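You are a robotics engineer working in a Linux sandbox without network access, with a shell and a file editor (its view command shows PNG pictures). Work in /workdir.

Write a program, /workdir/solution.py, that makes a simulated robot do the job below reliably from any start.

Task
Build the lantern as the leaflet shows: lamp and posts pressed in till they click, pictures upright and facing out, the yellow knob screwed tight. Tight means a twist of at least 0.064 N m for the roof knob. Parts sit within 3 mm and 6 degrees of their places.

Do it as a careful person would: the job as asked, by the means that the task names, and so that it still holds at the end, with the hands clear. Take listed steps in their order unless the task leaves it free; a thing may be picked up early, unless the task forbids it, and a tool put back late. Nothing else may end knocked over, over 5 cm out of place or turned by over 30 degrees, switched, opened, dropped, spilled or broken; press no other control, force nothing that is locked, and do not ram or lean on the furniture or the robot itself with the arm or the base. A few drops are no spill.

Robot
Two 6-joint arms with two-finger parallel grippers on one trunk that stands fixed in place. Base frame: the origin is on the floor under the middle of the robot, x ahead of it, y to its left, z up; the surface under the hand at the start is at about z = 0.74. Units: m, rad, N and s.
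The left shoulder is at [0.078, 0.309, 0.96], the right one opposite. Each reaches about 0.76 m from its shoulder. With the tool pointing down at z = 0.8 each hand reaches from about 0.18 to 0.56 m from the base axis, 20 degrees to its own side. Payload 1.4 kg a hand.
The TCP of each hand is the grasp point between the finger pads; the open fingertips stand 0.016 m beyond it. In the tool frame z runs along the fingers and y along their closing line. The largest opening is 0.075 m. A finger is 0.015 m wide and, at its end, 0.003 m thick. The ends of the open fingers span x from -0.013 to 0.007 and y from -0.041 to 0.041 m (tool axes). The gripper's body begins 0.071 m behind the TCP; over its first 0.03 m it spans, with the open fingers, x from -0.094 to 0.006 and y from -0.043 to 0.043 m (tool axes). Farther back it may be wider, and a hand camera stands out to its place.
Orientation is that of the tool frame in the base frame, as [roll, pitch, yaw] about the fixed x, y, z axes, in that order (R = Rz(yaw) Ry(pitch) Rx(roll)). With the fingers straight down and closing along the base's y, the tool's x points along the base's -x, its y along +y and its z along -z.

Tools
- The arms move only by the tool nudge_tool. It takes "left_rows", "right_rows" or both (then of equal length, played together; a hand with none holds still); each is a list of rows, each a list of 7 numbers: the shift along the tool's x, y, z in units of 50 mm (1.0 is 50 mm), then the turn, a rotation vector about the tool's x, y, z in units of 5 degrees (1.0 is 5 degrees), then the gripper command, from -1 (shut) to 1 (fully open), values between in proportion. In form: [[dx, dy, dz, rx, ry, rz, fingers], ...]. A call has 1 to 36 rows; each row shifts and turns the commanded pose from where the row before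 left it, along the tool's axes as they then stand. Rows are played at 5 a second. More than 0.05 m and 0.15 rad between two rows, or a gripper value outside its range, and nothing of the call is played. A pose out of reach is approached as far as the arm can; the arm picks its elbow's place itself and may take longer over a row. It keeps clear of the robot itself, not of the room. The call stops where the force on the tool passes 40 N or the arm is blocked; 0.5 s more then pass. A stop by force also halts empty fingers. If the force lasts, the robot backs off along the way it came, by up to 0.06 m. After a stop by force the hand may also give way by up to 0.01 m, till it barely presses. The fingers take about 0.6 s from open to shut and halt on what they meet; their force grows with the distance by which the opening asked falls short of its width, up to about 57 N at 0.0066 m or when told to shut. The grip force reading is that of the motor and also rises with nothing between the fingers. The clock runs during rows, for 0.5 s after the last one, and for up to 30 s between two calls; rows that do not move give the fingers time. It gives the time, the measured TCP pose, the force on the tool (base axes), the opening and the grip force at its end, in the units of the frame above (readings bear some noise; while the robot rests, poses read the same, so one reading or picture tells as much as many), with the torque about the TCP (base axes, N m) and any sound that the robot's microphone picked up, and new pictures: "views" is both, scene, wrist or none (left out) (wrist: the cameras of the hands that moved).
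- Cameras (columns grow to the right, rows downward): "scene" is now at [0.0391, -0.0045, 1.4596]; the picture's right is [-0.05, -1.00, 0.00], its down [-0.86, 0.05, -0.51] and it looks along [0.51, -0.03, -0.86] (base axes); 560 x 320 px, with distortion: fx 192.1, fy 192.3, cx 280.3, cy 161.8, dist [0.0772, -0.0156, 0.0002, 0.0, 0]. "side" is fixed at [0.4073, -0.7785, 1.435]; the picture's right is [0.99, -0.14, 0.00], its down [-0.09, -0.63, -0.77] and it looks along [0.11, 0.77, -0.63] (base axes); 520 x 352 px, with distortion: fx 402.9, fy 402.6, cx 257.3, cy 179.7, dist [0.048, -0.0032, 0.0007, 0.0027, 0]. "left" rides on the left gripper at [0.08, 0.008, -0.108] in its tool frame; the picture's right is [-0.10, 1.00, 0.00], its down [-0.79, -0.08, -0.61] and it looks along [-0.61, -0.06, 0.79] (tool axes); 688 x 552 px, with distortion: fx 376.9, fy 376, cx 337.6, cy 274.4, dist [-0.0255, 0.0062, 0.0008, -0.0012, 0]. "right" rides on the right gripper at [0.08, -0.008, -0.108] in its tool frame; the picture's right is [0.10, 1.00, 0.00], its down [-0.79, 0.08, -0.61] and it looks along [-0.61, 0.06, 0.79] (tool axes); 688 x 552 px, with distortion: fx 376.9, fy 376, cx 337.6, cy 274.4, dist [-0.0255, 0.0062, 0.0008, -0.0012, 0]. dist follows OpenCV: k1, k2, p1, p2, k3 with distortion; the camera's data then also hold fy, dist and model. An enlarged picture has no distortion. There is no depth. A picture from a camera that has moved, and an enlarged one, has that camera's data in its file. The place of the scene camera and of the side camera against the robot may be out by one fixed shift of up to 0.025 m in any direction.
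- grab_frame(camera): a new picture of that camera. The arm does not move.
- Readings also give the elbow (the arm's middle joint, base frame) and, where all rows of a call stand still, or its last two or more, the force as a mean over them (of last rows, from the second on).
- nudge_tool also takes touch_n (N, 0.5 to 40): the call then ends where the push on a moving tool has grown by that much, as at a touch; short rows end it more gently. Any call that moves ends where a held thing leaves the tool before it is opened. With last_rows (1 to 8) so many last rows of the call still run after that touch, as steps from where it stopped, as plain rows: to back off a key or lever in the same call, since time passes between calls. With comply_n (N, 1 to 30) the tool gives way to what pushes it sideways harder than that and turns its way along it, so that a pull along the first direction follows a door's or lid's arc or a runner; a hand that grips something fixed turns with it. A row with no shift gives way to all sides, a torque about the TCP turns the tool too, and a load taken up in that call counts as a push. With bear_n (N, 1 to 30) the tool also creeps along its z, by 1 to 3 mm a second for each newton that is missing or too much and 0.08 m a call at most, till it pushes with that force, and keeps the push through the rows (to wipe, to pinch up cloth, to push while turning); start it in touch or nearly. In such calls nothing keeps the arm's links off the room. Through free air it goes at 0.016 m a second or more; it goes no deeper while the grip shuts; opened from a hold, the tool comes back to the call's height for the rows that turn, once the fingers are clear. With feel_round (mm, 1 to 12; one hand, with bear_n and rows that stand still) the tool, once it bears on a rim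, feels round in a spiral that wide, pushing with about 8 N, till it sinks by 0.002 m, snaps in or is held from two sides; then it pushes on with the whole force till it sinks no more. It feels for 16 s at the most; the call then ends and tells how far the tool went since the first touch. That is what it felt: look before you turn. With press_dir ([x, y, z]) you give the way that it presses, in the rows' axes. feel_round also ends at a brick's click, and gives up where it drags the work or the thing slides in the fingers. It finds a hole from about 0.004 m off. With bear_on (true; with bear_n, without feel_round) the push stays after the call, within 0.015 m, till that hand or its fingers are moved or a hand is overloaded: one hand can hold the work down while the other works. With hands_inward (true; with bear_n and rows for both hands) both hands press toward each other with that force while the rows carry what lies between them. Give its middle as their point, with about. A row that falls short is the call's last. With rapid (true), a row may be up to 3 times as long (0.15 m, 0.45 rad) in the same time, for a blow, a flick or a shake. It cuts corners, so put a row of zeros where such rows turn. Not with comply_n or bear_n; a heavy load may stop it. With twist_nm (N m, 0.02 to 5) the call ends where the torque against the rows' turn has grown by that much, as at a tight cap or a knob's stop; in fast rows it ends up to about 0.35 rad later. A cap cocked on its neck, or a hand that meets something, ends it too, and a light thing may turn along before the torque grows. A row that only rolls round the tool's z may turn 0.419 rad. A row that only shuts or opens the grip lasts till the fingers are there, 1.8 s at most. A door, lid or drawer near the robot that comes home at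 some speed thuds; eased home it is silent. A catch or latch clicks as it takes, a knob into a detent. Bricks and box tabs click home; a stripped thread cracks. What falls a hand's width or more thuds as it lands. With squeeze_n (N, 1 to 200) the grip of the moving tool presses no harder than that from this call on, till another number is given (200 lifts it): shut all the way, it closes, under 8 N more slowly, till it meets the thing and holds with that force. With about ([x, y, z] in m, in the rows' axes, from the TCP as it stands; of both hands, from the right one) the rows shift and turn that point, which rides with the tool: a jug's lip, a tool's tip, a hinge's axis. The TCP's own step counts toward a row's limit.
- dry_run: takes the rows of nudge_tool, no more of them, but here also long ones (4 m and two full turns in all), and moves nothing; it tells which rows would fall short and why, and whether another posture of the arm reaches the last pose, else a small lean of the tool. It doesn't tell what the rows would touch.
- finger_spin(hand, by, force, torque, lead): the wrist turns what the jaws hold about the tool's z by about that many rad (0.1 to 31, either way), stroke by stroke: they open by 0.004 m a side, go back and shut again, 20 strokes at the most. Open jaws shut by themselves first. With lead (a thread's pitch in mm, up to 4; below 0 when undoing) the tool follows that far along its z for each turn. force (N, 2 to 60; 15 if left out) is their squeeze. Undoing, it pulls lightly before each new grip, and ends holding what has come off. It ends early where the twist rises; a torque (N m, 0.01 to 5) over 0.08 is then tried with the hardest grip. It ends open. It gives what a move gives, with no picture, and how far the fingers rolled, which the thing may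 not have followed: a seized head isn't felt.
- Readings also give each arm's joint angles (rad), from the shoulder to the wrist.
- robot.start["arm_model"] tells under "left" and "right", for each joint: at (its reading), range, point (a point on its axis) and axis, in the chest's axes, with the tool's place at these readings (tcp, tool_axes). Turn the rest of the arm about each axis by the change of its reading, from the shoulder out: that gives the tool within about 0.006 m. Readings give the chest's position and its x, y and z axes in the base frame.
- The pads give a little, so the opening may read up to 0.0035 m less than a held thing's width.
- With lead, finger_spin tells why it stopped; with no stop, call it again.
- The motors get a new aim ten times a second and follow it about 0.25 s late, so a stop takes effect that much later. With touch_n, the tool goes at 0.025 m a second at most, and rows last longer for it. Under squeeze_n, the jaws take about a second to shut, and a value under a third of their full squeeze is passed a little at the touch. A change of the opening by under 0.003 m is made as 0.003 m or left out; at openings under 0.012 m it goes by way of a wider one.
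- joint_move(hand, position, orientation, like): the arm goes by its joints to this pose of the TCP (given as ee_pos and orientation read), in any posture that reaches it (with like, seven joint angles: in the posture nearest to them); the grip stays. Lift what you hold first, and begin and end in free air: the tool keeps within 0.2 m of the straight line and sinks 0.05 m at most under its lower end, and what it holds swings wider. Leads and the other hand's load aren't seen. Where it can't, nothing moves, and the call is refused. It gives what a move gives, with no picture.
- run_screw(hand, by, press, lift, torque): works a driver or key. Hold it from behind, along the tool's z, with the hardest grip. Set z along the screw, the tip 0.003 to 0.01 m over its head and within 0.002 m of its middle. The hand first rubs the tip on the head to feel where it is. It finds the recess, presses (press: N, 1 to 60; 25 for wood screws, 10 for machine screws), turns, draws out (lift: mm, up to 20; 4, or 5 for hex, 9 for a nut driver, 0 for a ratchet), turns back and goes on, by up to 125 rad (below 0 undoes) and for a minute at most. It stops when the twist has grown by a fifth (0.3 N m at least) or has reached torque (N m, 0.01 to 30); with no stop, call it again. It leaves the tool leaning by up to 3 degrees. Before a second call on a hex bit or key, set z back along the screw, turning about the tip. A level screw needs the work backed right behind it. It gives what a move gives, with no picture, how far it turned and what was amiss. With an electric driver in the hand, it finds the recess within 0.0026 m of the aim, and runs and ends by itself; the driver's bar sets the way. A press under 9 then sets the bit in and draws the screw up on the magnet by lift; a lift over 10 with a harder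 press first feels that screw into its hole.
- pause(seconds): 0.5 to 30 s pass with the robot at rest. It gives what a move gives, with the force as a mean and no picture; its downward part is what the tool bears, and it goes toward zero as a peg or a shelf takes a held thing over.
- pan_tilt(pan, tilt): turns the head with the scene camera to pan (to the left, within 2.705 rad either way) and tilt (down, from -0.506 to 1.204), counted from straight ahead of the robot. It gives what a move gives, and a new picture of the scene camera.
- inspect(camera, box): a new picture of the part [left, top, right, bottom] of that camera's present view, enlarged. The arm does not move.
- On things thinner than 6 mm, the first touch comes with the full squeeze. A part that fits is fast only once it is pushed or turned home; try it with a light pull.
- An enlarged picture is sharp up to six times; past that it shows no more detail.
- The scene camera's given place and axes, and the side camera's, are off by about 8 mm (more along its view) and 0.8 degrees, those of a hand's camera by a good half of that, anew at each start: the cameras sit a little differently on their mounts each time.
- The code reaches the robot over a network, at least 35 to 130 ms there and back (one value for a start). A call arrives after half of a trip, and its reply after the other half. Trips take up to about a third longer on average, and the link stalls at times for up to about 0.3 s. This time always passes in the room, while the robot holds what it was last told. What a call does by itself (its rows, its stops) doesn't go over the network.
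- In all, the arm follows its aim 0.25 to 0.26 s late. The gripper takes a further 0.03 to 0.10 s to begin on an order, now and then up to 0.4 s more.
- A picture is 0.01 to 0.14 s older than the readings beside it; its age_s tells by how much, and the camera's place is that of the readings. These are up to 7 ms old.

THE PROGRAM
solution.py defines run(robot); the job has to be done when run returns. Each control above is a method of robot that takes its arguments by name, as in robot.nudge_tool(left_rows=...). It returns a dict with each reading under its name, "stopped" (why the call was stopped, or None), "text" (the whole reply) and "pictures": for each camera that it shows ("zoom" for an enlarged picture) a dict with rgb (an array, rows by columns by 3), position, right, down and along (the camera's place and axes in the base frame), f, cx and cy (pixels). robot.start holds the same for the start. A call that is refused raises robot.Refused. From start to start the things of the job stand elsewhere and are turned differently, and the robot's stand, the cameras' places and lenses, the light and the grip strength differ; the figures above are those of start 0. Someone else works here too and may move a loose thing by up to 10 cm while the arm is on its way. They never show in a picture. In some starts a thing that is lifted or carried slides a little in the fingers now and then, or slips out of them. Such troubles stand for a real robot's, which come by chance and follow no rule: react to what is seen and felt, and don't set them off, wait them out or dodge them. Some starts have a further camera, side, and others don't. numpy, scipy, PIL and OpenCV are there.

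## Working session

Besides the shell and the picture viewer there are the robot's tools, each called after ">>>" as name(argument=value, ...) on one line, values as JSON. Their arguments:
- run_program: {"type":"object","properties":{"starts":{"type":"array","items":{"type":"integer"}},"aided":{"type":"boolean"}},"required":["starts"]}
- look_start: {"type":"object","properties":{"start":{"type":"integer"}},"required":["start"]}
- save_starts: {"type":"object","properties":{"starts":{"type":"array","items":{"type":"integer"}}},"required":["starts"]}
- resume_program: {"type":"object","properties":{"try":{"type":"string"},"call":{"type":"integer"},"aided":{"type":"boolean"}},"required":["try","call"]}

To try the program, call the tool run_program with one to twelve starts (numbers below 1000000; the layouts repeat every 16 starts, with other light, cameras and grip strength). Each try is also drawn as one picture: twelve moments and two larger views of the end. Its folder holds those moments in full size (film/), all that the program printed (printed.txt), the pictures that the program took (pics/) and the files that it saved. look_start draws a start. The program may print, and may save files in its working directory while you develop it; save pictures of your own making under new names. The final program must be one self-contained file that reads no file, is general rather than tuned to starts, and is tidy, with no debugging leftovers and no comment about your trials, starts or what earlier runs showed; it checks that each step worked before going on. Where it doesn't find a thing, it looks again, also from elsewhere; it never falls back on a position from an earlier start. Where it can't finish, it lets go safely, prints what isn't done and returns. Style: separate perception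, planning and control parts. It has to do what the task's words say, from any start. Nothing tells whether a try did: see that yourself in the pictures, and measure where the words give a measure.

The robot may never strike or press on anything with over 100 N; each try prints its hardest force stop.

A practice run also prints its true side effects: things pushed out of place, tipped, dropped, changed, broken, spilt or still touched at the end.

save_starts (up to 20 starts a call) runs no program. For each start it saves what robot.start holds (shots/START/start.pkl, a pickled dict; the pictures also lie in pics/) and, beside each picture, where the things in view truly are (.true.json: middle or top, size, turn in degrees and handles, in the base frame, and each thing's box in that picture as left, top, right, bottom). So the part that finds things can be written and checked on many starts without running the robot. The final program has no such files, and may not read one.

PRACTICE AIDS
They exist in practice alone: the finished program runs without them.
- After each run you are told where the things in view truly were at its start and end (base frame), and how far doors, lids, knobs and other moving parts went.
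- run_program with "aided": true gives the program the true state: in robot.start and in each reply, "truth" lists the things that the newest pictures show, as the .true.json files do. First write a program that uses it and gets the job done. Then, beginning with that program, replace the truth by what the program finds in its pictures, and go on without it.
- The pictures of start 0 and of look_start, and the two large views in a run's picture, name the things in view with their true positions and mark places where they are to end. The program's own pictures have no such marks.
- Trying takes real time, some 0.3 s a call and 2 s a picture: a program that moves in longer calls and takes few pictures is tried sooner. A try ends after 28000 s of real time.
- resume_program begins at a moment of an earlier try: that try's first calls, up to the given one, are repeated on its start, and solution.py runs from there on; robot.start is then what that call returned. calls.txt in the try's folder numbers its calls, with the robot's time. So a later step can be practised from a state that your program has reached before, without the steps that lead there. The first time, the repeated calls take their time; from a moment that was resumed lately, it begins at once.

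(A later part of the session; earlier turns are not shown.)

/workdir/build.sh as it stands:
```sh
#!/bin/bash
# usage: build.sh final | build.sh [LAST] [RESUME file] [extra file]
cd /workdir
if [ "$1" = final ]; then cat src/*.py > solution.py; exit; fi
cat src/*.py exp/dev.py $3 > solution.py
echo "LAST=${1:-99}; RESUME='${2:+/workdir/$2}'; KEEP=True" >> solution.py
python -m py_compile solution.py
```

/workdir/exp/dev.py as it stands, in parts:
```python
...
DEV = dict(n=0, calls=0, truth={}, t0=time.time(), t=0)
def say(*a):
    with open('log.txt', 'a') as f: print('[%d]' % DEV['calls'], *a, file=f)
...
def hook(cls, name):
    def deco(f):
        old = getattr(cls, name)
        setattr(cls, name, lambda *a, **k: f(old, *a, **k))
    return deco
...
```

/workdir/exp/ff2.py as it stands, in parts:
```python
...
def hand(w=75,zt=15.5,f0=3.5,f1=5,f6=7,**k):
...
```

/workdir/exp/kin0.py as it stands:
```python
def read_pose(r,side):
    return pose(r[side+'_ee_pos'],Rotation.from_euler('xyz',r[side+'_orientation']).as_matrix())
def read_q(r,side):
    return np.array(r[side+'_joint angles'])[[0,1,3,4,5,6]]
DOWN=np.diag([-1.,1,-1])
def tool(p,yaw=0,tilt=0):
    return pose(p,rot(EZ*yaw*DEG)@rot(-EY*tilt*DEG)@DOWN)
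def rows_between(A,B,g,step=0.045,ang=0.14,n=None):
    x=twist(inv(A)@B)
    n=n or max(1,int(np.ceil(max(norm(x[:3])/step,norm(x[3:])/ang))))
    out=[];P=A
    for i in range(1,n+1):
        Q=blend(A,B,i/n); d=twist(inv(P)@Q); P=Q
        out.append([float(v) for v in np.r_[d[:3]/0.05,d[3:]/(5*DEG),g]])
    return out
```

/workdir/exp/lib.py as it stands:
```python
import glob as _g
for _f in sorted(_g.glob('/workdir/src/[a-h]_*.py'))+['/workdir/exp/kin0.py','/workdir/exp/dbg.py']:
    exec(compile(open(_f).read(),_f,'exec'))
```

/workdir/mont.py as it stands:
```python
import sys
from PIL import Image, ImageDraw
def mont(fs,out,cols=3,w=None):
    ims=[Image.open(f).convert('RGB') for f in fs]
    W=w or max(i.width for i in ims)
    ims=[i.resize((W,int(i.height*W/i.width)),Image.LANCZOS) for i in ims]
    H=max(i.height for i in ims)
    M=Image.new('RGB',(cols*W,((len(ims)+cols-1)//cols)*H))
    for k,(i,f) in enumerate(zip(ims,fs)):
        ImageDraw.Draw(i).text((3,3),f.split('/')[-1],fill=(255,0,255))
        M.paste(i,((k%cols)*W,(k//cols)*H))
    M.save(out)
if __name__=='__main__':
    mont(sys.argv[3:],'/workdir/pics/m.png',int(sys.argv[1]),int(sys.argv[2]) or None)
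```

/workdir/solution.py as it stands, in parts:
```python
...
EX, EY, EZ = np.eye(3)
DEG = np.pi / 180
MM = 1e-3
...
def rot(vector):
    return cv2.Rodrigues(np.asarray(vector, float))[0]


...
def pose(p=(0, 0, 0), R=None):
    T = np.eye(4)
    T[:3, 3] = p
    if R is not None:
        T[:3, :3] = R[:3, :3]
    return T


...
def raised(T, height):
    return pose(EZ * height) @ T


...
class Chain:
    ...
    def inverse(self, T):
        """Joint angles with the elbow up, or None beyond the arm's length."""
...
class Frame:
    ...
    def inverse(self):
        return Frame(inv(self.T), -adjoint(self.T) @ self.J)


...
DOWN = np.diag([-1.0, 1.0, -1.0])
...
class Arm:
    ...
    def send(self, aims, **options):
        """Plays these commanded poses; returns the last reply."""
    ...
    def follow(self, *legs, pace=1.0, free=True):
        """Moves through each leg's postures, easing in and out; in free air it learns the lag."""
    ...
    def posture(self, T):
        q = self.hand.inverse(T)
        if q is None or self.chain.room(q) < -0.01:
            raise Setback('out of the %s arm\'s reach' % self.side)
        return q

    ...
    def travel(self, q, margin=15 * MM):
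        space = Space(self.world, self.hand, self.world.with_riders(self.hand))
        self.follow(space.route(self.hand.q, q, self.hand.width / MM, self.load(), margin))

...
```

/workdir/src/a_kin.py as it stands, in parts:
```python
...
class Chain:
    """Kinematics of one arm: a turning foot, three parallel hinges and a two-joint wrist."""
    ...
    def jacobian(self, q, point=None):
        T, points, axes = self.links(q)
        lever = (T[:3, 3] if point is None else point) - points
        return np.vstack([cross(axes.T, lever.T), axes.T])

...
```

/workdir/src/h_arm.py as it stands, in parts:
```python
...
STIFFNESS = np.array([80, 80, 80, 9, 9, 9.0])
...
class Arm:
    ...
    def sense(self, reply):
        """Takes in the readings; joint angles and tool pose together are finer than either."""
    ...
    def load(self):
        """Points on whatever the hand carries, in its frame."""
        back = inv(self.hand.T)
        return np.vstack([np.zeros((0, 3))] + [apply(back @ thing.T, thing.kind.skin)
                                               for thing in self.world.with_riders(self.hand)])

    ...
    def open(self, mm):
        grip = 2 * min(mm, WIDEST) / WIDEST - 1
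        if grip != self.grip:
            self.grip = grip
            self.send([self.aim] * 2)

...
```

```bash
cd /workdir && cut -c1-210 runs/012_start0/log.txt
```

```text
[0] STEP 0 looking over the table real 0s
[8]     v001 find scene leaflet 0.88/155 [ 728.1 -124.4  880. ] yaw 18 tilt 2
[9]     v002 find scene roof 0.99/264 [ 376.9 -324.1  771. ] yaw 86 tilt 1
[10]     v003 find scene base 0.97/302 [ 407.2 -104.6  748.1] yaw 54 tilt 0
[11]     v004 find scene post rack 0.82/367 [534.8 111.9 797.7] yaw 1 tilt 3
[12]     v005 find scene panel rack 0.93/487 [ 557.6 -346.8  793.2] yaw -179 tilt 1
[13]     v006 find scene stand 0.59/66 [448.2  34.1 747.9] yaw 175 tilt 1
[14]     v007 find scene stand 0.43/22 [769.7  83.5 749.5] yaw 107 tilt 0
[15]     v008 find scene stand 0.50/17 [746.1  68.6 753.1] yaw 17 tilt 0
[16]     v009 find scene lamp 0.99/70 [399.7 129.6 759.2] yaw -50 tilt 89
[17]     v010 find scene knob 0.78/78 [634.3 258.  750.3] yaw -81 tilt 91
[17] STEP 1 checking the arms real 17s
[18]     v011 mount left True 1.00 [4]
[20]     v012 left base ok 0.91/228 [5] [-31.6   9.8   2.9] [-1.3  0.9  0.7]
[20]     v013 left roof ok 0.99/281 [27] [-0.9  2.2  2.6] [ 0.7 -0.   0.2]
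[22]     v014 left base ok 1.00/326 [6] [ 4.1 -2.7  5.4] [-1.7  0.1  0.1]
[22]     v015 left roof ok 0.97/232 [10] [-1.1  0.8  0.9] [ 0.5 -0.4  0.2]
[24]     v016 left base NOT SEEN 0.38/138 [] [3.1 1.5 0. ] [ 0.   0.5 -0.4]
[24]     v017 left roof ok 0.59/211 [12] [ 2.7 -0.6 -0.5] [-1.2  0.2 -0.8]
[26]     v018 mount right True 0.99 [3]
[28]     v019 right base ok 0.94/278 [5] [-8.3  8.3 -4.9] [-1.2 -3.   2.9]
[28]     v020 right roof ok 0.90/105 [5] [-1.   0.3  1.3] [ 0.4 -0.5 -0. ]
[30]     v021 right roof ok 0.91/218 [6] [-4.1 -2.5  3.9] [-0.7 -0.1 -0.5]
[30]     v022 right base ok 0.69/216 [6] [ 0.3  1.  -0.5] [-0.3 -0.3 -0. ]
[33]     v023 right base ok 0.84/260 [10] [ 5.1 -3.5  3. ] [ 0.3 -0.1 -0.1]
[33]     v024 right roof ok 0.98/123 [2] [ 0.2 -0.  -0.5] [0.4 0.3 0.2]
[34] STEP 2 the lamp real 55s
[35]     v025 scene base ok 0.98/313 [8] [ 0.6 -0.3 -1.4] [ 0.3  0.4 -0. ]
[36]     v026 scene lamp ok 0.97/69 [2] [-0.3 -0.5 -0.1] [-2.3 -2.4 -0.1]
[36]   PLAN lamp from [376.  147.6 758.3] left w38 c=1.2 tilt 34 yaw -130 -> [394.  -95.4 765.7]  0.1s
[40]     v027 left lamp ok 0.92/79 [10] [-1.9  2.7  5.9] [2.2 0.9 0.4]
[44]     settle 4 [-0.6  1.1 -0.4]
[48]     v028 left lamp ok 0.91/74 [3] [-0.5  1.8  1.2] [-0.1  0.   0.4]
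[52]     v029 left lamp ok 1.00/67 [2] [-0.4 -0.2  1. ] [0.9 1.2 0.2]
[55]     v030 left base NOT SEEN 0.53/141 [] [-2.8  0.  -0.4] [-0.6  0.4 -0.3]
[55]     v031 left lamp ok 0.84/56 [1] [-0.2  0.2  0.1] [-0.3  0.1 -0.2]
[56]     v032 scene base ok 1.00/111 [4] [ 0.3 -0.1 -0.5] [0.2 0.6 0. ]
[56]     v033 scene lamp NOT SEEN 0.00/0 [] [0. 0. 0.] [0. 0. 0.]
[60]     settle 4 [0.1 0.9 0. ]
[61]     v034 left base NOT SEEN 0.43/114 [] [-2.5  0.7 -0.1] [-0.5  0.2 -0.1]
[61]     v035 left lamp ok 0.79/53 [1] [-0.1  0.1  0.1] [-0.3  0.2 -0.1]
[61]   hover [-0.5  0.7 12. ] [-0.1  0.1  0.3] [ 1.6  1.5  1.8  8.3  8.9 12.5]
[62]     settle 1 [-0.2  0.3 -0.4]
[63]     v036 left base NOT SEEN 0.32/91 [] [ 0.3 -1.1 -0.4] [-0.2  0.4  0.1]
[63]     v037 left lamp ok 0.79/53 [1] [0.  0.  0.1] [-0.4  0.2 -0.1]
[63]   hover [-0.4  0.1 11.6] [-0.1  0.1  0. ] [ 1.6  1.5  1.8  8.1  8.6 11.7]
[64]   lowered [ 6.  -2.   9.2]
[68]     v038 left base ok 0.96/108 [3] [-2.4 -1.   1.1] [-0.7 -0.  -0.2]
[68]     v039 left lamp ok 0.97/72 [2] [ 0.8 -1.7  1.2] [1.4 1.6 0.3]
[68]   left at [ 8.4 -0.8 10.7] 0.36448057307787685 0.4226338571710058
[68] STEP 3 room to build real 106s
[68] STEP 4 the lamp's click real 106s
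[68]   PLAN lamp from [ 398.4 -100.8  793.2] left w38 c=1.0 tilt -19 yaw -37 -> [ 323.9 -107.5  776.7]  0.1s
[71]     v040 left lamp ok 1.00/59 [1] [-1.4  0.6 -1. ] [-0.2 -0.2  0.2]
[75]     settle 4 [ 1.7  3.  -1.3]
[78]     v041 left lamp ok 0.98/60 [2] [1.3 0.2 0.6] [-0.2 -0.3  0.3]
[84]   push 6 [ 6.2 -0.5  8.9] [-4.7, 4.3, 5.3]
[85]   push 12 [ 5.6 -0.5  7.5] [-1.7, 1.6, 11.7]
[86]   push 18 [ 3.9 -0.8  6.2] [-0.5, -0.5, 17.9]
[87]   push 24 [ 1.  -0.2  3.2] [-2.9, 1.5, 22.6]
[88]   push 30 [-2.1 -0.4 -3.2] [-2.0, 1.4, 27.2]
[91]     v042 left base NOT SEEN 0.03/7 [] [ 2.   2.8 -1.2] [ 0.9 -1.4 -3.1]
[91]     v043 left lamp ok 1.00/35 [1] [ 0.9 -0.9  0.6] [-0.4 -0.2  0.1]
[91]   base under lamp [ -6.5   3.9 -11.5   0.4  -0.4  -1. ]
[93]     v044 left lamp ok 1.00/34 [0] [ 0.1 -0.1 -0.1] [ 0.1 -0.1  0.2]
[97]     settle 4 [ 1.7 -1.6  3.8]
[102]     v045 left base NOT SEEN 0.03/4 [] [ 0.4  1.6 -0.1] [0.  0.  5.3]
[102] STEP 5 post 1 real 153s
[102]   PLAN post from [531.9  47.3 798.5] left w16 c=0.7 tilt -31 yaw 1 -> [ 380.6 -108.2  766. ]  0.1s
[105]     v046 left post ok 0.98/301 [3] [-2.   0.8  0.6] [0. 1. 0.]
[109]     settle 4 [1.5 2.4 0.4]
[113]     v047 left post ok 0.91/240 [5] [-0.  -0.2 -0.6] [-0.1 -0.4 -0.7]
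[117]     v048 left post ok 0.94/237 [3] [ 1.3 -0.   0.3] [ 0.1 -1.6 -0.3]
[119]     v049 left base NOT SEEN 0.03/3 [] [6.5 2.2 0.2] [-0.  -0.1 10.7]
[119]     v050 left post ok 0.97/246 [0] [-0. -0.  0.] [-0.   0.  -0.1]
[120]     v051 scene base NOT SEEN 0.05/11 [] [8.1 3.1 0.4] [-0.1 -0.3 10.4]
[120]     v052 scene post ok 0.92/140 [5] [1.2 0.4 0.5] [ 0.7 -0.5  0.3]
[124]     settle 4 [ 1.  -0.   2.4]
[125]     v053 left base NOT SEEN 0.05/5 [] [7.3 2.7 0.1] [-0.1 -0.2 11.8]
[125]     v054 left post ok 0.97/244 [0] [-0.1  0.1  0.1] [-0.1 -0.   0. ]
[125]   hover [ 0.6  0.8 17.3] [-0.  -0.2 -0.2] [ 4.6  4.6  0.9  5.3  5.4 78.5]
[129]     settle 4 [ 0.2 -0.5  1.8]
[130]     v055 left base NOT SEEN 0.04/4 [] [ 0.1 -0.3 -0.1] [0.1 0.1 0.8]
[130]     v056 left post ok 0.97/245 [0] [-0.1  0.1  0.1] [-0.1 -0.   0.1]
[130]   hover [ 0.5 -0.1 16.8] [-0.2 -0.1  0.1] [ 4.5  4.6  0.9  5.3  5.3 78.5]
[131]   lowered [ 3.6  0.4 11.3]
[132]   push 6 [ 2.3  0.1 10.4] [-1.0, 1.6, 7.6]
[133]   push 12 [-0.2 -0.3  8.3] [-1.5, 3.5, 12.8]
[134]   push 18 [-1.8 -0.7  6.7] [-1.5, 3.0, 20.2]
[135]   push 24 [-6.1 -0.6  0.4] [0.2, -0.5, 24.0]
[136]   push 30 [-7.6 -0.  -2.8] [-2.3, 2.4, 30.6]
[140]     v057 left base NOT SEEN 0.04/3 [] [9.3 0.8 0.4] [-0.2 -0.3 11.8]
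[140]     v058 left post ok 0.98/314 [2] [-0.7  0.6  2. ] [-1.2  0.3  0.9]
[140]   left at [47.2 42.8 14.2] 0.8744371432622163 0.5733366058488572
[140] STEP 6 post 2 real 217s
[140]   PLAN post from [531.2  97.3 798.6] left w16 c=0.5 tilt -21 yaw 1 -> [335.3 -35.1 766. ]  0.1s
[143]     v059 left post ok 0.97/249 [3] [1.7 1.1 1. ] [ 0.1  0.5 -0.2]
[147]     settle 4 [-0.2  3.9 -3.8]
[151]     v060 left post ok 0.88/264 [1] [ 0.1 -0.   0.4] [-0.1 -0.1 -0.3]
[158]     v061 left post ok 0.69/186 [1] [-0.9  0.6 -0. ] [ 0.7  0.6 -1.1]
[160]     v062 left base NOT SEEN 0.04/8 [] [ 6.5 -1.2  0.7] [ 0.1 -0.  -0.3]
[160]     v063 left post ok 0.77/227 [3] [-0.1 -0.2 -0.4] [-0.4 -0.1 -0.5]
[161]     v064 scene base NOT SEEN 0.03/6 [] [-1.3  2.  -0.1] [-0.   0.   1.1]
[161]     v065 scene post ok 0.90/93 [1] [ 0.7 -0.3  0.4] [-0.2 -0.2  0.4]
[165]     settle 4 [ 0.4 -0.4  0.3]
[166]     v066 left base NOT SEEN 0.10/21 [] [-7.   0.9 -0.8] [0.2 0.2 0.2]
[166]     v067 left post ok 0.75/220 [1] [-0.1 -0.1  0. ] [-0.2 -0.  -0.2]
[166]   hover [ 0.6  0.1 15.2] [-0.3 -0.2 -0.3] [ 4.7  4.8  0.8  5.3  5.3 80.7]
[167]   lowered [ 1.4 -0.3  1.2]
[168]   push 6 [-11.4  -0.8 -12.6] [-1.7, 2.0, 2.5]
[169]   push 12 [-12.6  -1.2 -14. ] [-0.2, 1.5, 14.4]
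[170]   push 18 [-13.6  -1.3 -15.1] [-0.6, 1.3, 18.7]
[171]   push 24 [-17.9  -1.7 -18.8] [-2.0, 2.0, 25.0]
[172]   push 30 [-20.6  -2.2 -22. ] [0.7, -0.7, 30.0]
[176]     v068 left base NOT SEEN 0.06/15 [] [-3.1  3.1 -0.6] [ 0.1 -0.1 -3.6]
[176]     v069 left post ok 0.98/314 [1] [-0.5 -0.7  0.9] [-1.2  0.   1.7]
[176]   left at [-53.1  42.3 -11.3] 1.2940394645655957 1.8910251395124738
[176] ALL DONE
[177]     TRUTH lantern base [390. -94. 753.] 53.0 0 mine off [ 32.6 145.1  -6.5] -5.1
[177]     TRUTH picture panel [ 500. -280.  789.] -90.0 0 mine off [ 5.5 -3.2 -0. ] 90.1
[177]     TRUTH picture panel [ 560. -280.  789.] -90.0 0 mine off [ 5.5 -3.1 -0. ] 90.1
[177]     TRUTH picture panel [ 500. -390.  789.] -90.0 0 mine off [ 5.6 -3.2  0.3] 90.1
[177]     TRUTH picture panel [ 560. -390.  789.] -90.0 0 mine off [ 5.6 -3.1  0.3] 90.1
[177]     TRUTH lantern roof [ 356. -310.  772.] -94.0 0 mine off [ 2.7 -3.8  0.8] -3.9
[177]     TRUTH corner post [530. 195. 798.] -90.0 0 mine off [0.  2.5 0.8] 0.6
[177]     TRUTH corner post [530. 145. 798.] -90.0 0 mine off [0.5 2.5 0.7] 0.6
[177]     TRUTH corner post [328. -27. 792.] -145.0 0 mine off [202.5 174.5   6.7] 0.6
[177]     TRUTH corner post [ 382. -112.  818.] -148.0 1 mine off [148.5 259.5 -19.3] 0.6
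[177]     TRUTH candle lamp [ 323. -103.  791.] 124.0 0 mine off [ 99.6 154.1 -44.5] -5.1
[177]     TRUTH roof knob [608. 269. 752.] 148.0 90 mine off [0.7 5.4 0.3] 55.3
[177]     TRUTH leaflet [ 730. -107.  873.] -74.0 0 mine off [ -9.2 -10.8  -0.8] 17.2
```

```bash
cd /workdir/runs/012_start0 && python ../../mont.py 3 620 v016* v027* v030* v036* v038* v040* v046* v048* v061*
```

```text
(no output)
```

View /workdir/pics/m.png

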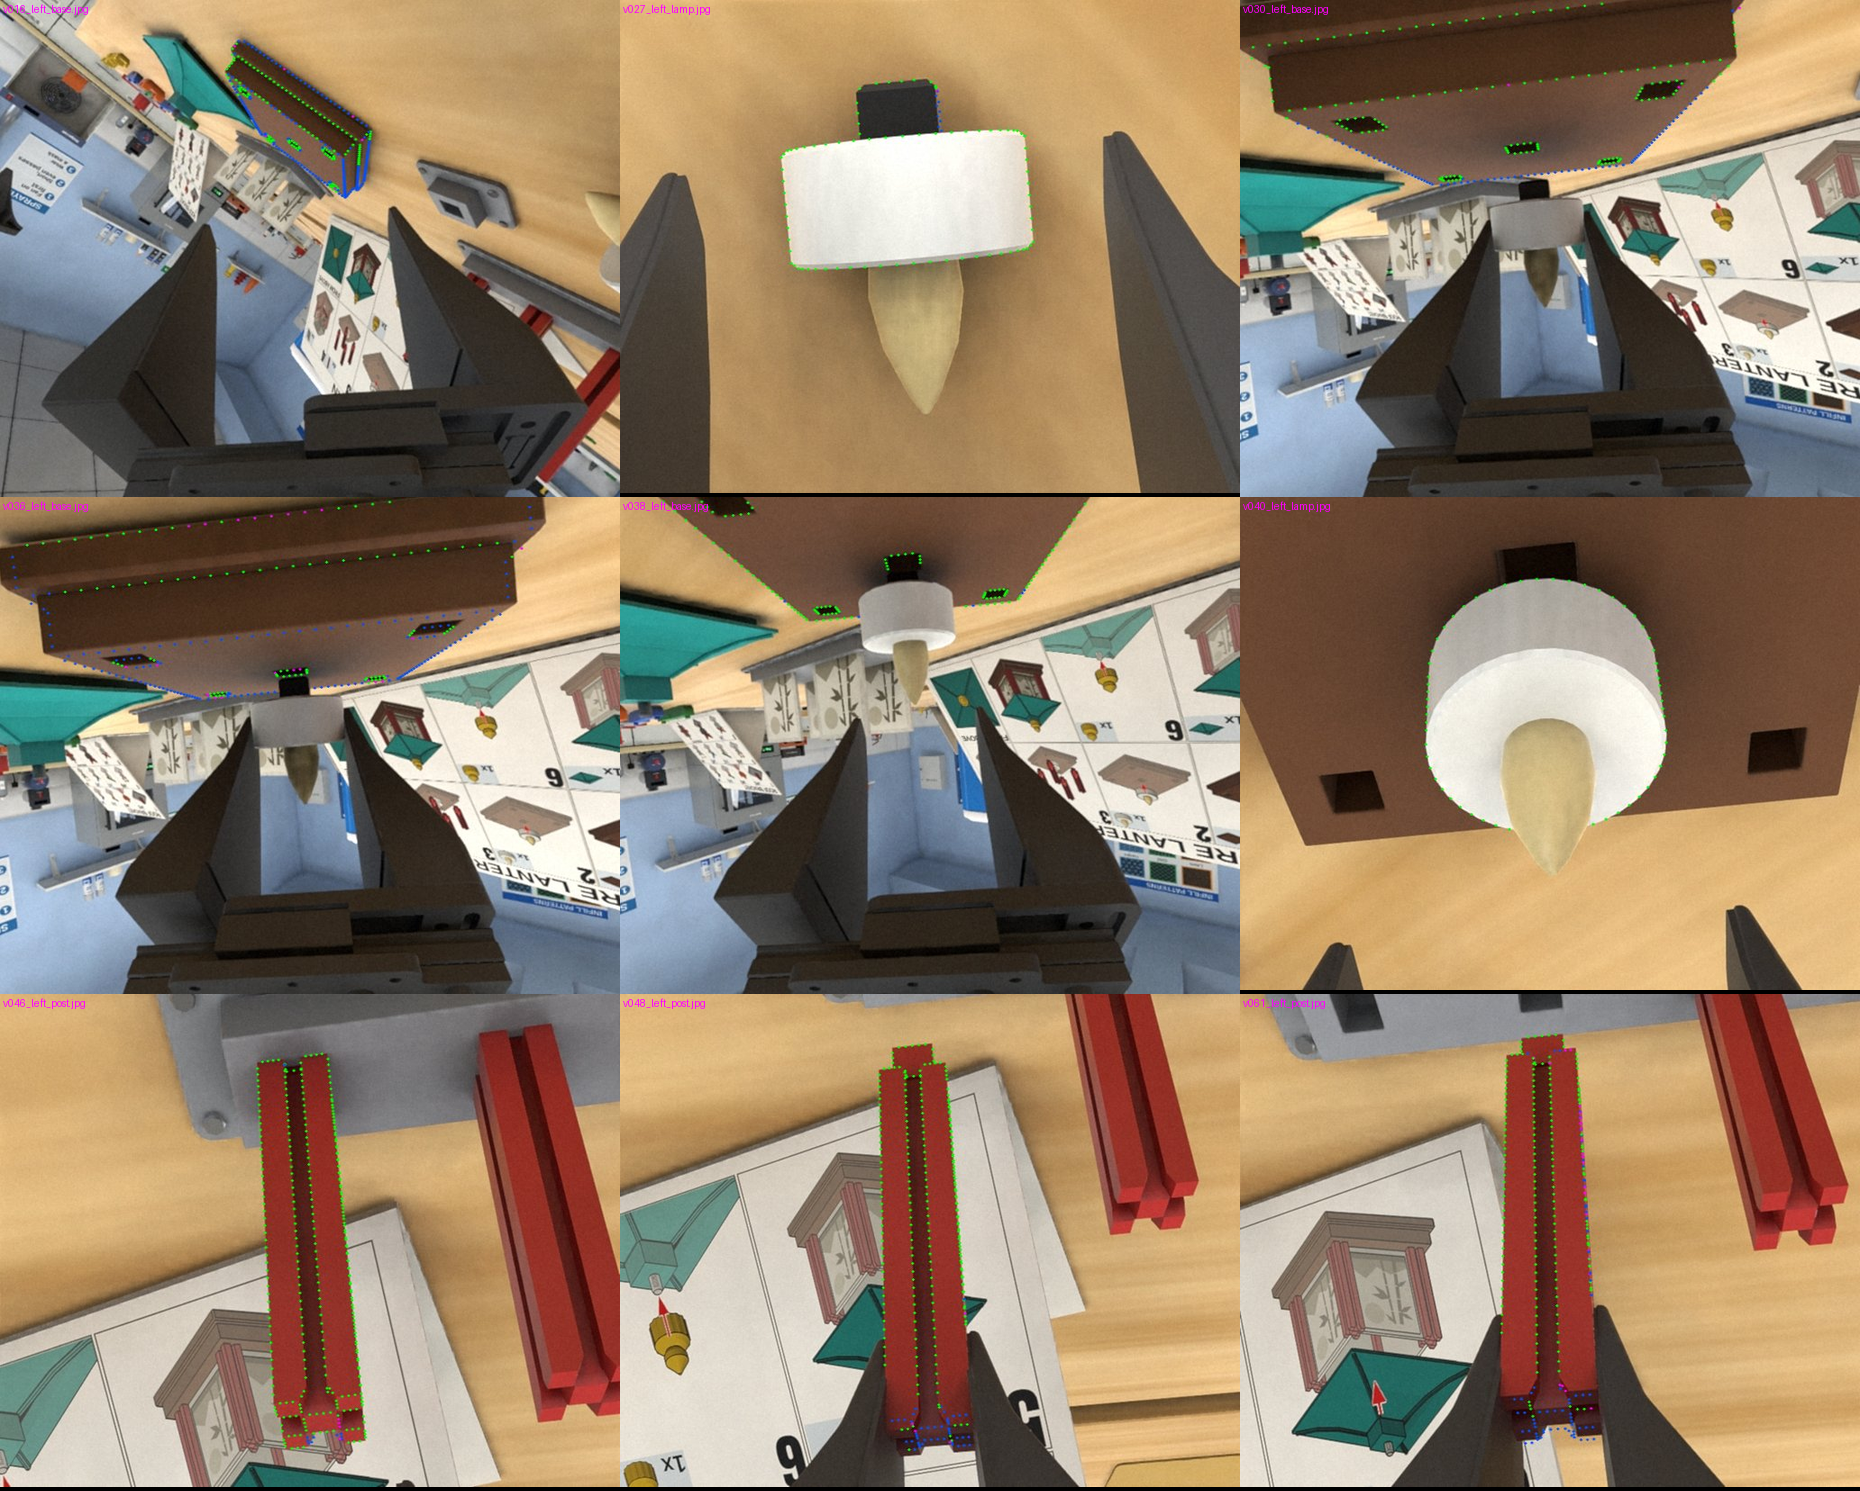

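```bash
cd /workdir && cat > exp/x1.py <<'E'
@hook(Arm,'follow')
def _(old,self,*legs,**k):
    q0=self.hand.q; r=old(self,*legs,**k)
    DEV.setdefault('moves',[]).append(dict(side=self.side,q0=q0,legs=legs,q=self.hand.q,aim=self.chain.inverse(self.aim),way=self.way,k=k,values=self.friction.values.copy()))
    return r
def extra(b):
    arm=b.arms[b.world.hands['left']]; h=arm.hand
    for p,yaw,tilt in (((.39,-.09,.88),-37,20),((.5,.1,.92),0,25)):
        T=pose(p,rot(EZ*yaw*DEG)@rot(-EY*tilt*DEG)@DOWN)
        arm.travel(arm.posture(raised(T,.01)))
        q,above=arm.posture(T),arm.posture(raised(T,5*MM))
        for extra_,pace in ((.005,1),(.02,1),(.02,.15)):
          say('runup',extra_,pace,(above-q)*1e3)
          for i in range(4):
            arm.follow([above+extra_*np.sign(above-q)],[q],pace=pace); q1=h.q
            arm.send([arm.aim]*3)
            say('err',(q1-q)*1e3,'later',(h.q-q1)*1e3,'lead',(arm.chain.inverse(arm.aim)-q1)*1e3,'mm',(h.T[:3,3]-p)*1e3)
        say(arm.friction.values.T*1e3)
E
./build.sh 2 runs/012_start0/state_34.pkl exp/x1.py; sed -i 's/else: say(.ALL DONE.); checkpoint(b, i + 1)/else: say("ALL DONE"); checkpoint(b, LAST)/' exp/dev.py solution.py
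```

```text
(no output)
```

>>> resume_program(try="012_start0", call=34)

```text
start 0: the program ran to its end; ended at 184 s after 51 calls; force stops 0; side effects: none; picture: runs/013_start0/film.png
truly, at the start (base frame, m): lantern base middle [0.39, -0.094, 0.753], turned 53.0 degrees; picture panel middle [0.5, -0.28, 0.789], turned -90.0 degrees; picture panel middle [0.56, -0.28, 0.789], turned -90.0 degrees; picture panel middle [0.5, -0.39, 0.789], turned -90.0 degrees; picture panel middle [0.56, -0.39, 0.789], turned -90.0 degrees; lantern roof middle [0.356, -0.31, 0.772], turned -94.0 degrees; corner post middle [0.53, 0.195, 0.798], turned -90.0 degrees; corner post middle [0.53, 0.145, 0.798], turned -90.0 degrees; corner post middle [0.53, 0.095, 0.798], turned -90.0 degrees; corner post middle [0.53, 0.045, 0.798], turned -90.0 degrees; candle lamp middle [0.374, 0.146, 0.758], turned -130.0 degrees; roof knob middle [0.608, 0.269, 0.752], turned 148.0 degrees
truly, at the end (base frame, m): lantern base middle [0.39, -0.094, 0.753], turned 53.0 degrees; picture panel middle [0.5, -0.28, 0.789], turned -90.0 degrees; picture panel middle [0.56, -0.28, 0.789], turned -90.0 degrees; picture panel middle [0.5, -0.39, 0.789], turned -90.0 degrees; picture panel middle [0.56, -0.39, 0.789], turned -90.0 degrees; lantern roof middle [0.356, -0.31, 0.772], turned -94.0 degrees; corner post middle [0.53, 0.195, 0.798], turned -90.0 degrees; corner post middle [0.53, 0.145, 0.798], turned -90.0 degrees; corner post middle [0.53, 0.095, 0.798], turned -90.0 degrees; corner post middle [0.53, 0.045, 0.798], turned -90.0 degrees; candle lamp middle [0.374, 0.146, 0.758], turned -130.0 degrees; roof knob middle [0.608, 0.269, 0.752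], turned 148.0 degrees; leaflet middle [0.73, -0.107, 0.873], turned -74.0 degrees
END real 108s cpu 1s
```

```bash
cd /workdir && cut -c1-210 runs/013*/log.txt; sed -n 1,40p runs/012_start0/calls.txt | tr '\n' ';'
```

```text
[34] ALL DONE
[36] runup 0.005 1 [ -0.1  -1.9 -16.5  18.3  -0.   -0.1]
[38] err [ 1.1 -3.8 13.9 -1.3 -3.6 -2. ] later [0. 0. 0. 0. 0. 0.] lead [  6.4  20.5 -11.5   2.6   8.3   7.8] mm [-2.8  1.8 -2.3]
[40] err [  0.4   1.3 -15.9   8.5  -2.5   0.9] later [0. 0. 0. 0. 0. 0.] lead [ 6.2 18.5  5.  -6.2 10.1  6.5] mm [ 0.6 -1.8  3.4]
[42] err [  1.2  -0.   25.9 -14.   -0.7  -2.2] later [-0.2  1.2 -0.2  0.5  0.4 -0. ] lead [  5.1  18.8 -24.2   9.6  10.3   8.8] mm [-2.7  2.7 -7.7]
[44] err [ 1.8 -2.1 -8.2  5.   3.1  3.2] later [0. 0. 0. 0. 0. 0.] lead [  3.5  20.9 -10.3   1.6   7.    5.1] mm [ 0.2 -1.1  3. ]
[44] runup 0.02 1 [ -0.1  -1.9 -16.5  18.3  -0.   -0.1]
[46] err [-0.7 -0.3 -5.1  3.2  0.   0.9] later [0. 0. 0. 0. 0. 0.] lead [ 4.5 20.7 -6.8 -0.6  7.6  4.8] mm [ 0.5 -0.1  1.3]
[48] err [ -0.2   2.9 -12.4   9.8  -2.   -4. ] later [-0.1 -0.   0.1  0.1  0.  -0. ] lead [ 4.5 17.7  4.4 -9.8  9.6  9. ] mm [ 0.2 -0.2  1.6]
[50] err [-2.2  1.5  3.7 -3.7 -3.5 -2. ] later [ 0.   0.1  0.  -0.1  0.   0. ] lead [ 6.7 16.9 -2.1 -3.8 12.6 10.1] mm [ 0.3  0.8 -1.9]
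[52] err [ 2.3  4.7  3.7 -4.8 -0.8 -0.5] later [0. 0. 0. 0. 0. 0.] lead [ 3.8 12.5 -5.   0.1 12.7 10.1] mm [-1.2 -0.5 -3.4]
[52] runup 0.02 0.15 [ -0.1  -1.9 -16.5  18.3  -0.   -0.1]
[54] err [-2.3 -2.4 -8.4  6.8 -0.2  3.2] later [0.1 2.  1.2 0.4 0.2 0.1] lead [ 6.6 16.   4.3 -7.9 12.6  6.7] mm [0.8 0.6 1.8]
[56] err [ 1.5 -7.4 11.4 -3.2  1.9 -0.9] later [0. 0. 0. 0. 0. 0.] lead [ 4.5 22.8 -9.1 -3.2 10.7  8.3] mm [-1.4  1.1  0.2]
[58] err [ -3.1   4.5 -19.5  11.9  -2.7  -2.3] later [0. 0. 0. 0. 0. 0.] lead [  7.9  16.6  13.1 -15.8  13.8  10.4] mm [ 2.  -0.4  2.8]
[60] err [  1.    0.1  12.5 -10.    3.3   5.2] later [ 0.   0.1 -0.6  1.2  0.   0. ] lead [ 6.2 17.5 -3.8 -3.2  9.8  4.6] mm [-0.8  0.8 -3.4]
[60] [[-0.6  5.3 -5.5  4.5 -0.1  0.2]
 [ 7.  12.2  4.4  9.8 10.7  5.6]]
[61] runup 0.005 1 [ -0.2  -2.  -16.7  18.6  -0.1  -0.2]
[63] err [-2.4 -2.  -0.1 -2.  -5.6 -3. ] later [0. 0. 0. 0. 0. 0.] lead [ 9.2 14.1  1.7 -4.3 14.  10.1] mm [1.1 1.3 1. ]
[65] err [ 0.4 -3.  10.8 -8.4  2.2  0.2] later [0. 0. 0. 0. 0. 0.] lead [ 8.7 17.  -9.1  3.7 10.7  9.3] mm [-0.   1.7 -1.5]
[67] err [ 2.1 -4.6  0.   3.7 -2.2  0.9] later [0. 0. 0. 0. 0. 0.] lead [ 6.6 20.9 -6.6 -1.9 13.4  8.4] mm [-0.7  0.1  1.8]
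[69] err [ -1.    3.3 -14.2   7.8   0.1  -3.1] later [0. 0. 0. 0. 0. 0.] lead [ 8.1 16.5  7.6 -8.9 12.8 11.7] mm [2.2 1.  2.3]
[69] runup 0.02 1 [ -0.2  -2.  -16.7  18.6  -0.1  -0.2]
[71] err [ 0.8  4.8 -6.9  0.5  0.   2.7] later [0. 0. 0. 0. 0. 0.] lead [ 6.9 12.5 11.2 -7.6 12.8  8.2] mm [ 1.6  0.1 -0.2]
[73] err [ 0.4 -4.4  3.8  1.1 -1.6 -1.2] later [0. 0. 0. 0. 0. 0.] lead [ 6.6 17.9  5.9 -8.7 14.4  9.9] mm [-0.6  1.2  0.7]
[75] err [-0.8  1.3 11.2 -8.8 -0.5  0.7] later [0.2 0.2 0.  0.  0.4 0.1] lead [ 7.5 15.6 -4.4  0.4 14.5  8.9] mm [-0.2  1.9 -3.6]
[77] err [-0.2 -5.5  5.3 -4.9  1.9  2.3] later [-0.   0.1  0.  -0.1 -0.1 -1.5] lead [ 7.5 21.4 -7.   3.2 12.5  6.7] mm [0.7 1.5 1.1]
[77] runup 0.02 0.15 [ -0.2  -2.  -16.7  18.6  -0.1  -0.2]
[79] err [ -0.4   7.5 -13.7  10.7  -0.2   0.3] later [ 0.1  0.1  0.1  0.1 -0.   0. ] lead [ 7.8 12.7  7.9 -8.7 13.1  6.9] mm [1.1 1.  0. ]
[81] err [  0.6  -8.1  15.8 -10.5   0.2   0.6] later [0. 0. 0. 0. 0. 0.] lead [  7.1  22.6 -11.1   4.3  12.9   6.3] mm [-0.7  1.5 -0.5]
[83] err [  2.3   6.3 -14.5   9.9   0.    2.3] later [0. 0. 0. 0. 0. 0.] lead [ 4.8 14.4  6.9 -8.1 12.9  4.1] mm [ 1.  -0.4  0.9]
[85] err [-0.6 -1.5  8.3 -1.6  2.   0.3] later [0. 0. 0. 0. 0. 0.] lead [ 5.9 17.2 -4.5 -4.3 10.9  4.2] mm [-0.8  2.5 -1.8]
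[85] [[-1.5  1.  -6.9  5.2  0.5 -1.1]
 [ 7.3 15.9  4.2  9.8 10.8  5.4]]
1 1.1 s pause;2 1.9 s joint_move;3 5.9 s nudge_tool;4 7.0 s pause;5 7.8 s joint_move;6 12.1 s nudge_tool;7 13.2 s pan_tilt;8 13.6 s inspect;9 13.8 s inspect;10 14.3 s inspect;11 14.8 s inspect;12 16.0 s inspect;13 16.7 s inspect;14 16.9 s inspect;15 17.1 s inspect;16 17.7 s inspect;17 18.1 s inspect;18 18.4 s grab_frame;19 25.6 s nudge_tool;20 25.7 s grab_frame;21 33.1 s nudge_tool;22 33.2 s grab_frame;23 40.6 s nudge_tool;24 40.7 s grab_frame;25 47.5 s nudge_tool;26 47.6 s grab_frame;27 52.4 s nudge_tool;28 52.5 s grab_frame;29 58.5 s nudge_tool;30 58.6 s grab_frame;31 66.8 s nudge_tool;32 67.7 s nudge_tool;33 67.8 s grab_frame;34 73.8 s nudge_tool;35 73.9 s inspect;36 74.0 s inspect;37 75.6 s nudge_tool;38 83.4 s nudge_tool;39 85.7 s nudge_tool;40 85.8 s inspect;
```

```bash
cd /workdir && cat exp/e4.py exp/p4.py; cat > exp/p5.py <<'E'
exec(open('/workdir/exp/lib.py').read())
np.set_printoptions(precision=1)
s,log=pickle.load(open('runs/007_start0/log.pkl','rb'))
for it in log[:70]:
    tag,side,cmd,r=it[0],it[1],it[2],it[3]
    ch=Chain(s['arm_model'][side],pose([0,0,.96])); q=ch.inverse(read_pose(r,side)); a=ch.inverse(cmd)
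    tau=ch.jacobian(q).T@np.r_[r[side+'_contact_force'],r[side+'_moment']]
    print(tag,cmd[:3,3]*1e3,(a-q)*1e3,-tau/STIFFNESS*1e3)
E
python exp/p5.py | head -64
```

```text
import pickle,time
def run(robot):
    np.set_printoptions(precision=1,suppress=True,linewidth=200)
    s=robot.start; side='right'
    ch=Chain(s['arm_model'][side],pose([0,0,.96]))
    cmd=read_pose(s,side); log=[]
    def go(T,tag='',still=0,n=None,**k):
        nonlocal cmd
        r=robot.nudge_tool(**{side+'_rows':rows_between(cmd,T,1,n=n)+[[0,0,0,0,0,0,1]]*still},**k); cmd=T
        log.append((tag,ch.inverse(cmd),ch.inverse(read_pose(r,side)),cmd,read_pose(r,side),r[side+'_contact_force'])); return r
    T=tool([0.35,-0.08,0.9],30)
    go(T,'go',3)
    q0=ch.inverse(T)
    for sgn in (1,-1):
        for i in range(45):
            q0=q0+sgn*0.001*np.array([1,1.5,1,1,1,1])
            go(ch.forward(q0),'j')
    for k in range(6):
        for d in (0.015,0):
            go(pose([0,0,d])@T,'z',1,3)
    for i in range(20):
        go(pose([0,0,-i*.001])@T,'dn')
    pickle.dump(log,open('log.pkl','wb'))
exec(open('/workdir/exp/lib.py').read())
import sys
ims=[]
for run in sorted(glob.glob('runs/008*')):
    log=pickle.load(open(run+'/log.pkl','rb'))
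    C=np.array([l[1] for l in log if l[0]=='j']); Q=np.array([l[2] for l in log if l[0]=='j'])
    for j in range(6):
        im=np.full((400,400,3),255,np.uint8)
        for a,c in ((C,(0,0,255)),(Q,(255,0,0))):
            cv2.polylines(im,[np.c_[np.arange(len(a))*4.4,310-(a[:,j]-C[0,j])*4000].astype(np.int32)],False,c,1,cv2.LINE_AA)
        ims.append(im)
    for l in log:
        if l[0]=='z' and l[3][2,3]<.905: print(l[0],(l[4][:3,3]-l[3][:3,3])*1e3,((l[2]-l[1])*1e3).round())
    print(np.array([(l[4][:3,3]-l[3][:3,3])*1e3 for l in log if l[0]=='dn']).T)
sheet(ims,6,300,300)Traceback (most recent call last):
  File "/workdir/exp/p5.py", line 6, in <module>
    ch=Chain(s['arm_model'][side],pose([0,0,.96])); q=ch.inverse(read_pose(r,side)); a=ch.inverse(cmd)
             ~~~~~~~~~~~~~~^^^^^^
TypeError: unhashable type: 'dict'
```

```bash
cd /workdir && cat > exp/p5.py <<'E'
exec(open('/workdir/exp/lib.py').read())
np.set_printoptions(precision=1)
s=pickle.load(open('shots/0/start.pkl','rb'));ch=Chain(s['arm_model']['right'],pose([0,0,.96]))
log=pickle.load(open('runs/008_start0/log.pkl','rb'))
for i,(tag,a,q,cmd,M,F) in enumerate(log):
    if tag=='z' or i%12==0: print(tag,cmd[:3,3]*1e3,(a-q)*1e3,F)
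E
python exp/p5.py
cat > exp/x1.py <<'E'
def extra(b):
    arm=b.arms[b.world.hands['left']]; h=arm.hand
    def rep(tag,q):
        r=DEV['last']; tau=arm.chain.jacobian(h.q).T@np.r_[r['left_contact_force'],r['left_moment']]
        say(tag,'aim',(arm.chain.inverse(arm.aim)-q)*1e3,'err',(h.q-q)*1e3,'tau',-tau/STIFFNESS*1e3)
    arm.friction.learn=lambda *a:None
    for p,yaw,tilt in (((.39,-.09,.88),-37,20),):
        T=pose(p,rot(EZ*yaw*DEG)@rot(-EY*tilt*DEG)@DOWN)
        arm.travel(arm.posture(raised(T,.01)))
        q,above=arm.posture(T),arm.posture(raised(T,5*MM))
        for i in range(6):
            arm.follow([above+.02*np.sign(above-q)],[q]); rep('same',q)
        for i in range(6):
            arm.friction.values[2,0]+=.002
            arm.follow([above+.02*np.sign(above-q)],[q]); rep('step',q)
        for i in range(6):
            arm.sense(b.robot.nudge_tool(left_rows=[[0,0,-.1,0,0,0,1]]*3+[[0,0,.1,0,0,0,1]]*3+[[0,0,0,0,0,0,1]])); rep('plain',q)
E
./build.sh 2 runs/012_start0/state_34.pkl exp/x1.py
```

```text
go [350. -80. 900.] [ -1.7  20.8 -15.5  11.8   8.8   1.3] [-5.5, -3.3, -1.2]
j [342.3 -82.2 892. ] [ 2.4 10.7  1.1  6.2 13.2  7.5] [2.0, 0.8, 0.9]
j [334.6 -84.6 884.4] [ 2.   9.1  3.   2.  13.9 -0.7] [4.0, 2.1, 0.5]
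j [326.9 -87.3 877.3] [ 1.   8.  -2.9  5.3 13.3 -0.1] [-4.6, -4.9, -0.5]
j [323.  -88.7 873.8] [-2.4  2.3  3.8  3.7 12.6 -3.1] [1.0, 1.3, 1.0]
j [330.7 -85.9 880.8] [ -8.3 -15.6  -2.7  -4.7   0.8 -12.2] [-0.8, 0.4, -0.8]
j [338.5 -83.4 888.2] [ -5.4 -21.8  -3.   -7.9  -9.6  -8.8] [0.3, 2.1, -1.5]
j [346.2 -81.1 896. ] [ -7.3 -15.2  -2.   -5.9  -8.3  -5.2] [-0.5, 0.3, -1.2]
z [350. -80. 915.] [ -3.5 -21.9  -9.1   6.6  -9.8  -4.5] [-0.7, -0.5, -2.3]
z [350. -80. 900.] [ -2.6 -13.3  14.  -14.8  -9.   -4.6] [3.3, 3.4, 0.6]
z [350. -80. 915.] [ -2.7 -20.5 -12.4   8.7  -8.8  -4.7] [2.2, 2.2, -3.3]
z [350. -80. 900.] [ -2.9 -10.7  14.7 -12.2  -9.7  -4.9] [2.9, 2.5, 0.8]
z [350. -80. 915.] [ -3.  -18.  -11.5  11.3  -9.5  -5. ] [-0.3, -1.2, -2.7]
z [350. -80. 900.] [ -3.  -10.7  18.3 -15.7  -9.7  -5. ] [3.1, 2.2, 1.0]
z [350. -80. 915.] [ -3.3 -17.2 -11.1   8.  -10.3  -5.3] [-0.7, -0.3, -3.7]
z [350. -80. 900.] [ -2.9 -10.7  17.8 -17.3  -9.5  -4.9] [3.6, 2.6, 0.7]
z [350. -80. 915.] [ -2.8 -17.6 -10.6   5.9 -10.1  -3.8] [-0.5, 0.0, -2.4]
z [350. -80. 900.] [ -4.   -9.8  16.  -14.4  -9.7  -4. ] [2.2, 2.4, 0.5]
z [350. -80. 915.] [ -3.1 -16.6  -6.1   6.4 -10.8  -5.1] [-1.3, 0.1, -1.9]
z [350. -80. 900.] [ -2.8  -8.2  13.  -11.1  -9.9  -4.8] [2.5, 3.2, 2.1]
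dn [350. -80. 895.] [ -3.3  -5.1  16.1 -14.2 -10.3  -5.3] [3.2, 2.8, 1.2]
dn [350. -80. 883.] [ -2.1   4.   15.6 -13.7  -9.3  -4.1] [0.1, 0.2, 1.0]
```

>>> resume_program(try="012_start0", call=34)

```text
start 0: the program ran to its end; ended at 122 s after 20 calls; force stops 0; side effects: none; picture: runs/014_start0/film.png
truly, at the start (base frame, m): lantern base middle [0.39, -0.094, 0.753], turned 53.0 degrees; picture panel middle [0.5, -0.28, 0.789], turned -90.0 degrees; picture panel middle [0.56, -0.28, 0.789], turned -90.0 degrees; picture panel middle [0.5, -0.39, 0.789], turned -90.0 degrees; picture panel middle [0.56, -0.39, 0.789], turned -90.0 degrees; lantern roof middle [0.356, -0.31, 0.772], turned -94.0 degrees; corner post middle [0.53, 0.195, 0.798], turned -90.0 degrees; corner post middle [0.53, 0.145, 0.798], turned -90.0 degrees; corner post middle [0.53, 0.095, 0.798], turned -90.0 degrees; corner post middle [0.53, 0.045, 0.798], turned -90.0 degrees; candle lamp middle [0.374, 0.146, 0.758], turned -130.0 degrees; roof knob middle [0.608, 0.269, 0.752], turned 148.0 degrees
truly, at the end (base frame, m): lantern base middle [0.39, -0.094, 0.753], turned 53.0 degrees; picture panel middle [0.5, -0.28, 0.789], turned -90.0 degrees; picture panel middle [0.56, -0.28, 0.789], turned -90.0 degrees; picture panel middle [0.5, -0.39, 0.789], turned -90.0 degrees; picture panel middle [0.56, -0.39, 0.789], turned -90.0 degrees; lantern roof middle [0.356, -0.31, 0.772], turned -94.0 degrees; corner post middle [0.53, 0.195, 0.798], turned -90.0 degrees; corner post middle [0.53, 0.145, 0.798], turned -90.0 degrees; corner post middle [0.53, 0.095, 0.798], turned -90.0 degrees; corner post middle [0.53, 0.045, 0.798], turned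 -90.0 degrees; candle lamp middle [0.374, 0.146, 0.758], turned -130.0 degrees; roof knob middle [0.608, 0.269, 0.752], turned 148.0 degrees; leaflet middle [0.73, -0.107, 0.873], turned -74.0 degrees
END real 32s cpu 1s
```

```bash
cd /workdir && cut -c1-210 runs/014*/log.txt
```

```text
[34] ALL DONE
[37] same aim [ 3.3 10.8  2.4 -1.1  8.2  6.2] err [-3.8 -9.1 10.6 -2.3 -2.5 -1. ] tau [ 2.6  8.4  4.8  0.6 -3.5  6.3]
[38] same aim [ 3.3 10.8  2.4 -1.1  8.2  6.2] err [ -1.9 -12.7  11.9  -3.5   1.7  -1.1] tau [  1.2  10.4   2.9 -28.2   3.6   7.8]
[39] same aim [ 3.3 10.8  2.4 -1.1  8.2  6.2] err [-4.8 -7.7  5.5 -1.8 -3.6 -5.9] tau [ 2.9  6.2  2.6 -6.8  1.9  7.8]
[40] same aim [ 3.3 10.8  2.4 -1.1  8.2  6.2] err [-2.7 -5.4 -1.6  6.7 -2.1  1. ] tau [   9.8   -0.7  -14.2 -138.8  -21.6   12.5]
[41] same aim [ 3.3 10.8  2.4 -1.1  8.2  6.2] err [-3.7 -8.1 22.7 -8.5 -2.5 -0.8] tau [  2.5  12.8  19.9 129.3   2.4  -4.1]
[42] same aim [ 3.3 10.8  2.4 -1.1  8.2  6.2] err [-2.3 -8.1 11.7 -6.6 -3.1 -2.2] tau [  4.    6.6  -2.  -56.3  -7.   13.2]
[43] step aim [ 3.3 10.8  4.4 -1.1  8.2  6.2] err [ 1.4 -5.5  0.2  3.5  1.3  1. ] tau [ -2.6   4.8  -2.1 -49.7  13.    7.7]
[44] step aim [ 3.3 10.8  6.4 -1.1  8.2  6.2] err [-3.6 -7.   5.7 -0.1 -2.4 -4.4] tau [ 2.5 12.1  7.3  5.9 -3.1  7.2]
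[45] step aim [ 3.3 10.8  8.4 -1.1  8.2  6.2] err [-1.5  2.5  5.4  1.9 -0.7  0.8] tau [   2.9   -1.5  -10.7 -100.1   -1.5   14.7]
[46] step aim [ 3.3 10.8 10.4 -1.1  8.2  6.2] err [-0.3 -7.2 21.3 -8.3 -2.5 -2. ] tau [ 1.5 16.8 13.6 42.8  2.3  0.5]
[47] step aim [ 3.3 10.8 12.4 -1.1  8.2  6.2] err [-2.  -2.5 11.2 -3.3  1.8 -1.9] tau [   3.8   -5.   -24.6 -219.     1.    23.4]
[48] step aim [ 3.3 10.8 14.4 -1.1  8.2  6.2] err [-1.7 -4.2 10.5  0.2 -3.3 -1. ] tau [  6.7   2.2  -5.  -63.1 -12.3  13.4]
[49] plain aim [ 3.3 10.8 14.4 -1.1  8.2  6.2] err [-0.6 -0.5 12.1  5.7 -3.3  0.9] tau [  -4.1   -2.9  -13.5 -123.2   21.7    4. ]
[50] plain aim [ 3.3 10.8 14.4 -1.1  8.2  6.2] err [-0.2  0.  11.9 12.  -3.2  1.2] tau [  -0.3   -2.1  -18.8 -180.9    6.1   16.9]
[51] plain aim [ 3.3 10.8 14.4 -1.1  8.2  6.2] err [ 0.1  1.5 11.9  9.3 -3.4  1.3] tau [  -3.    -9.9  -24.2 -194.    15.5   13.7]
[52] plain aim [ 3.3 10.8 14.4 -1.1  8.2  6.2] err [ 0.5  1.7 11.7  1.8 -3.5  3.2] tau [  0.9  11.2   4.4 -18.    3.9   4.1]
[53] plain aim [ 3.3 10.8 14.4 -1.1  8.2  6.2] err [ 1.1  2.  11.7  6.8 -3.4  2.9] tau [   3.4  -12.2  -26.2 -200.1   -7.2   13.3]
[54] plain aim [ 3.3 10.8 14.4 -1.1  8.2  6.2] err [ 1.3  2.2 12.5  9.6 -3.5  3.1] tau [   4.1   -7.6  -19.9 -163.6   -6.7   12.5]
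```

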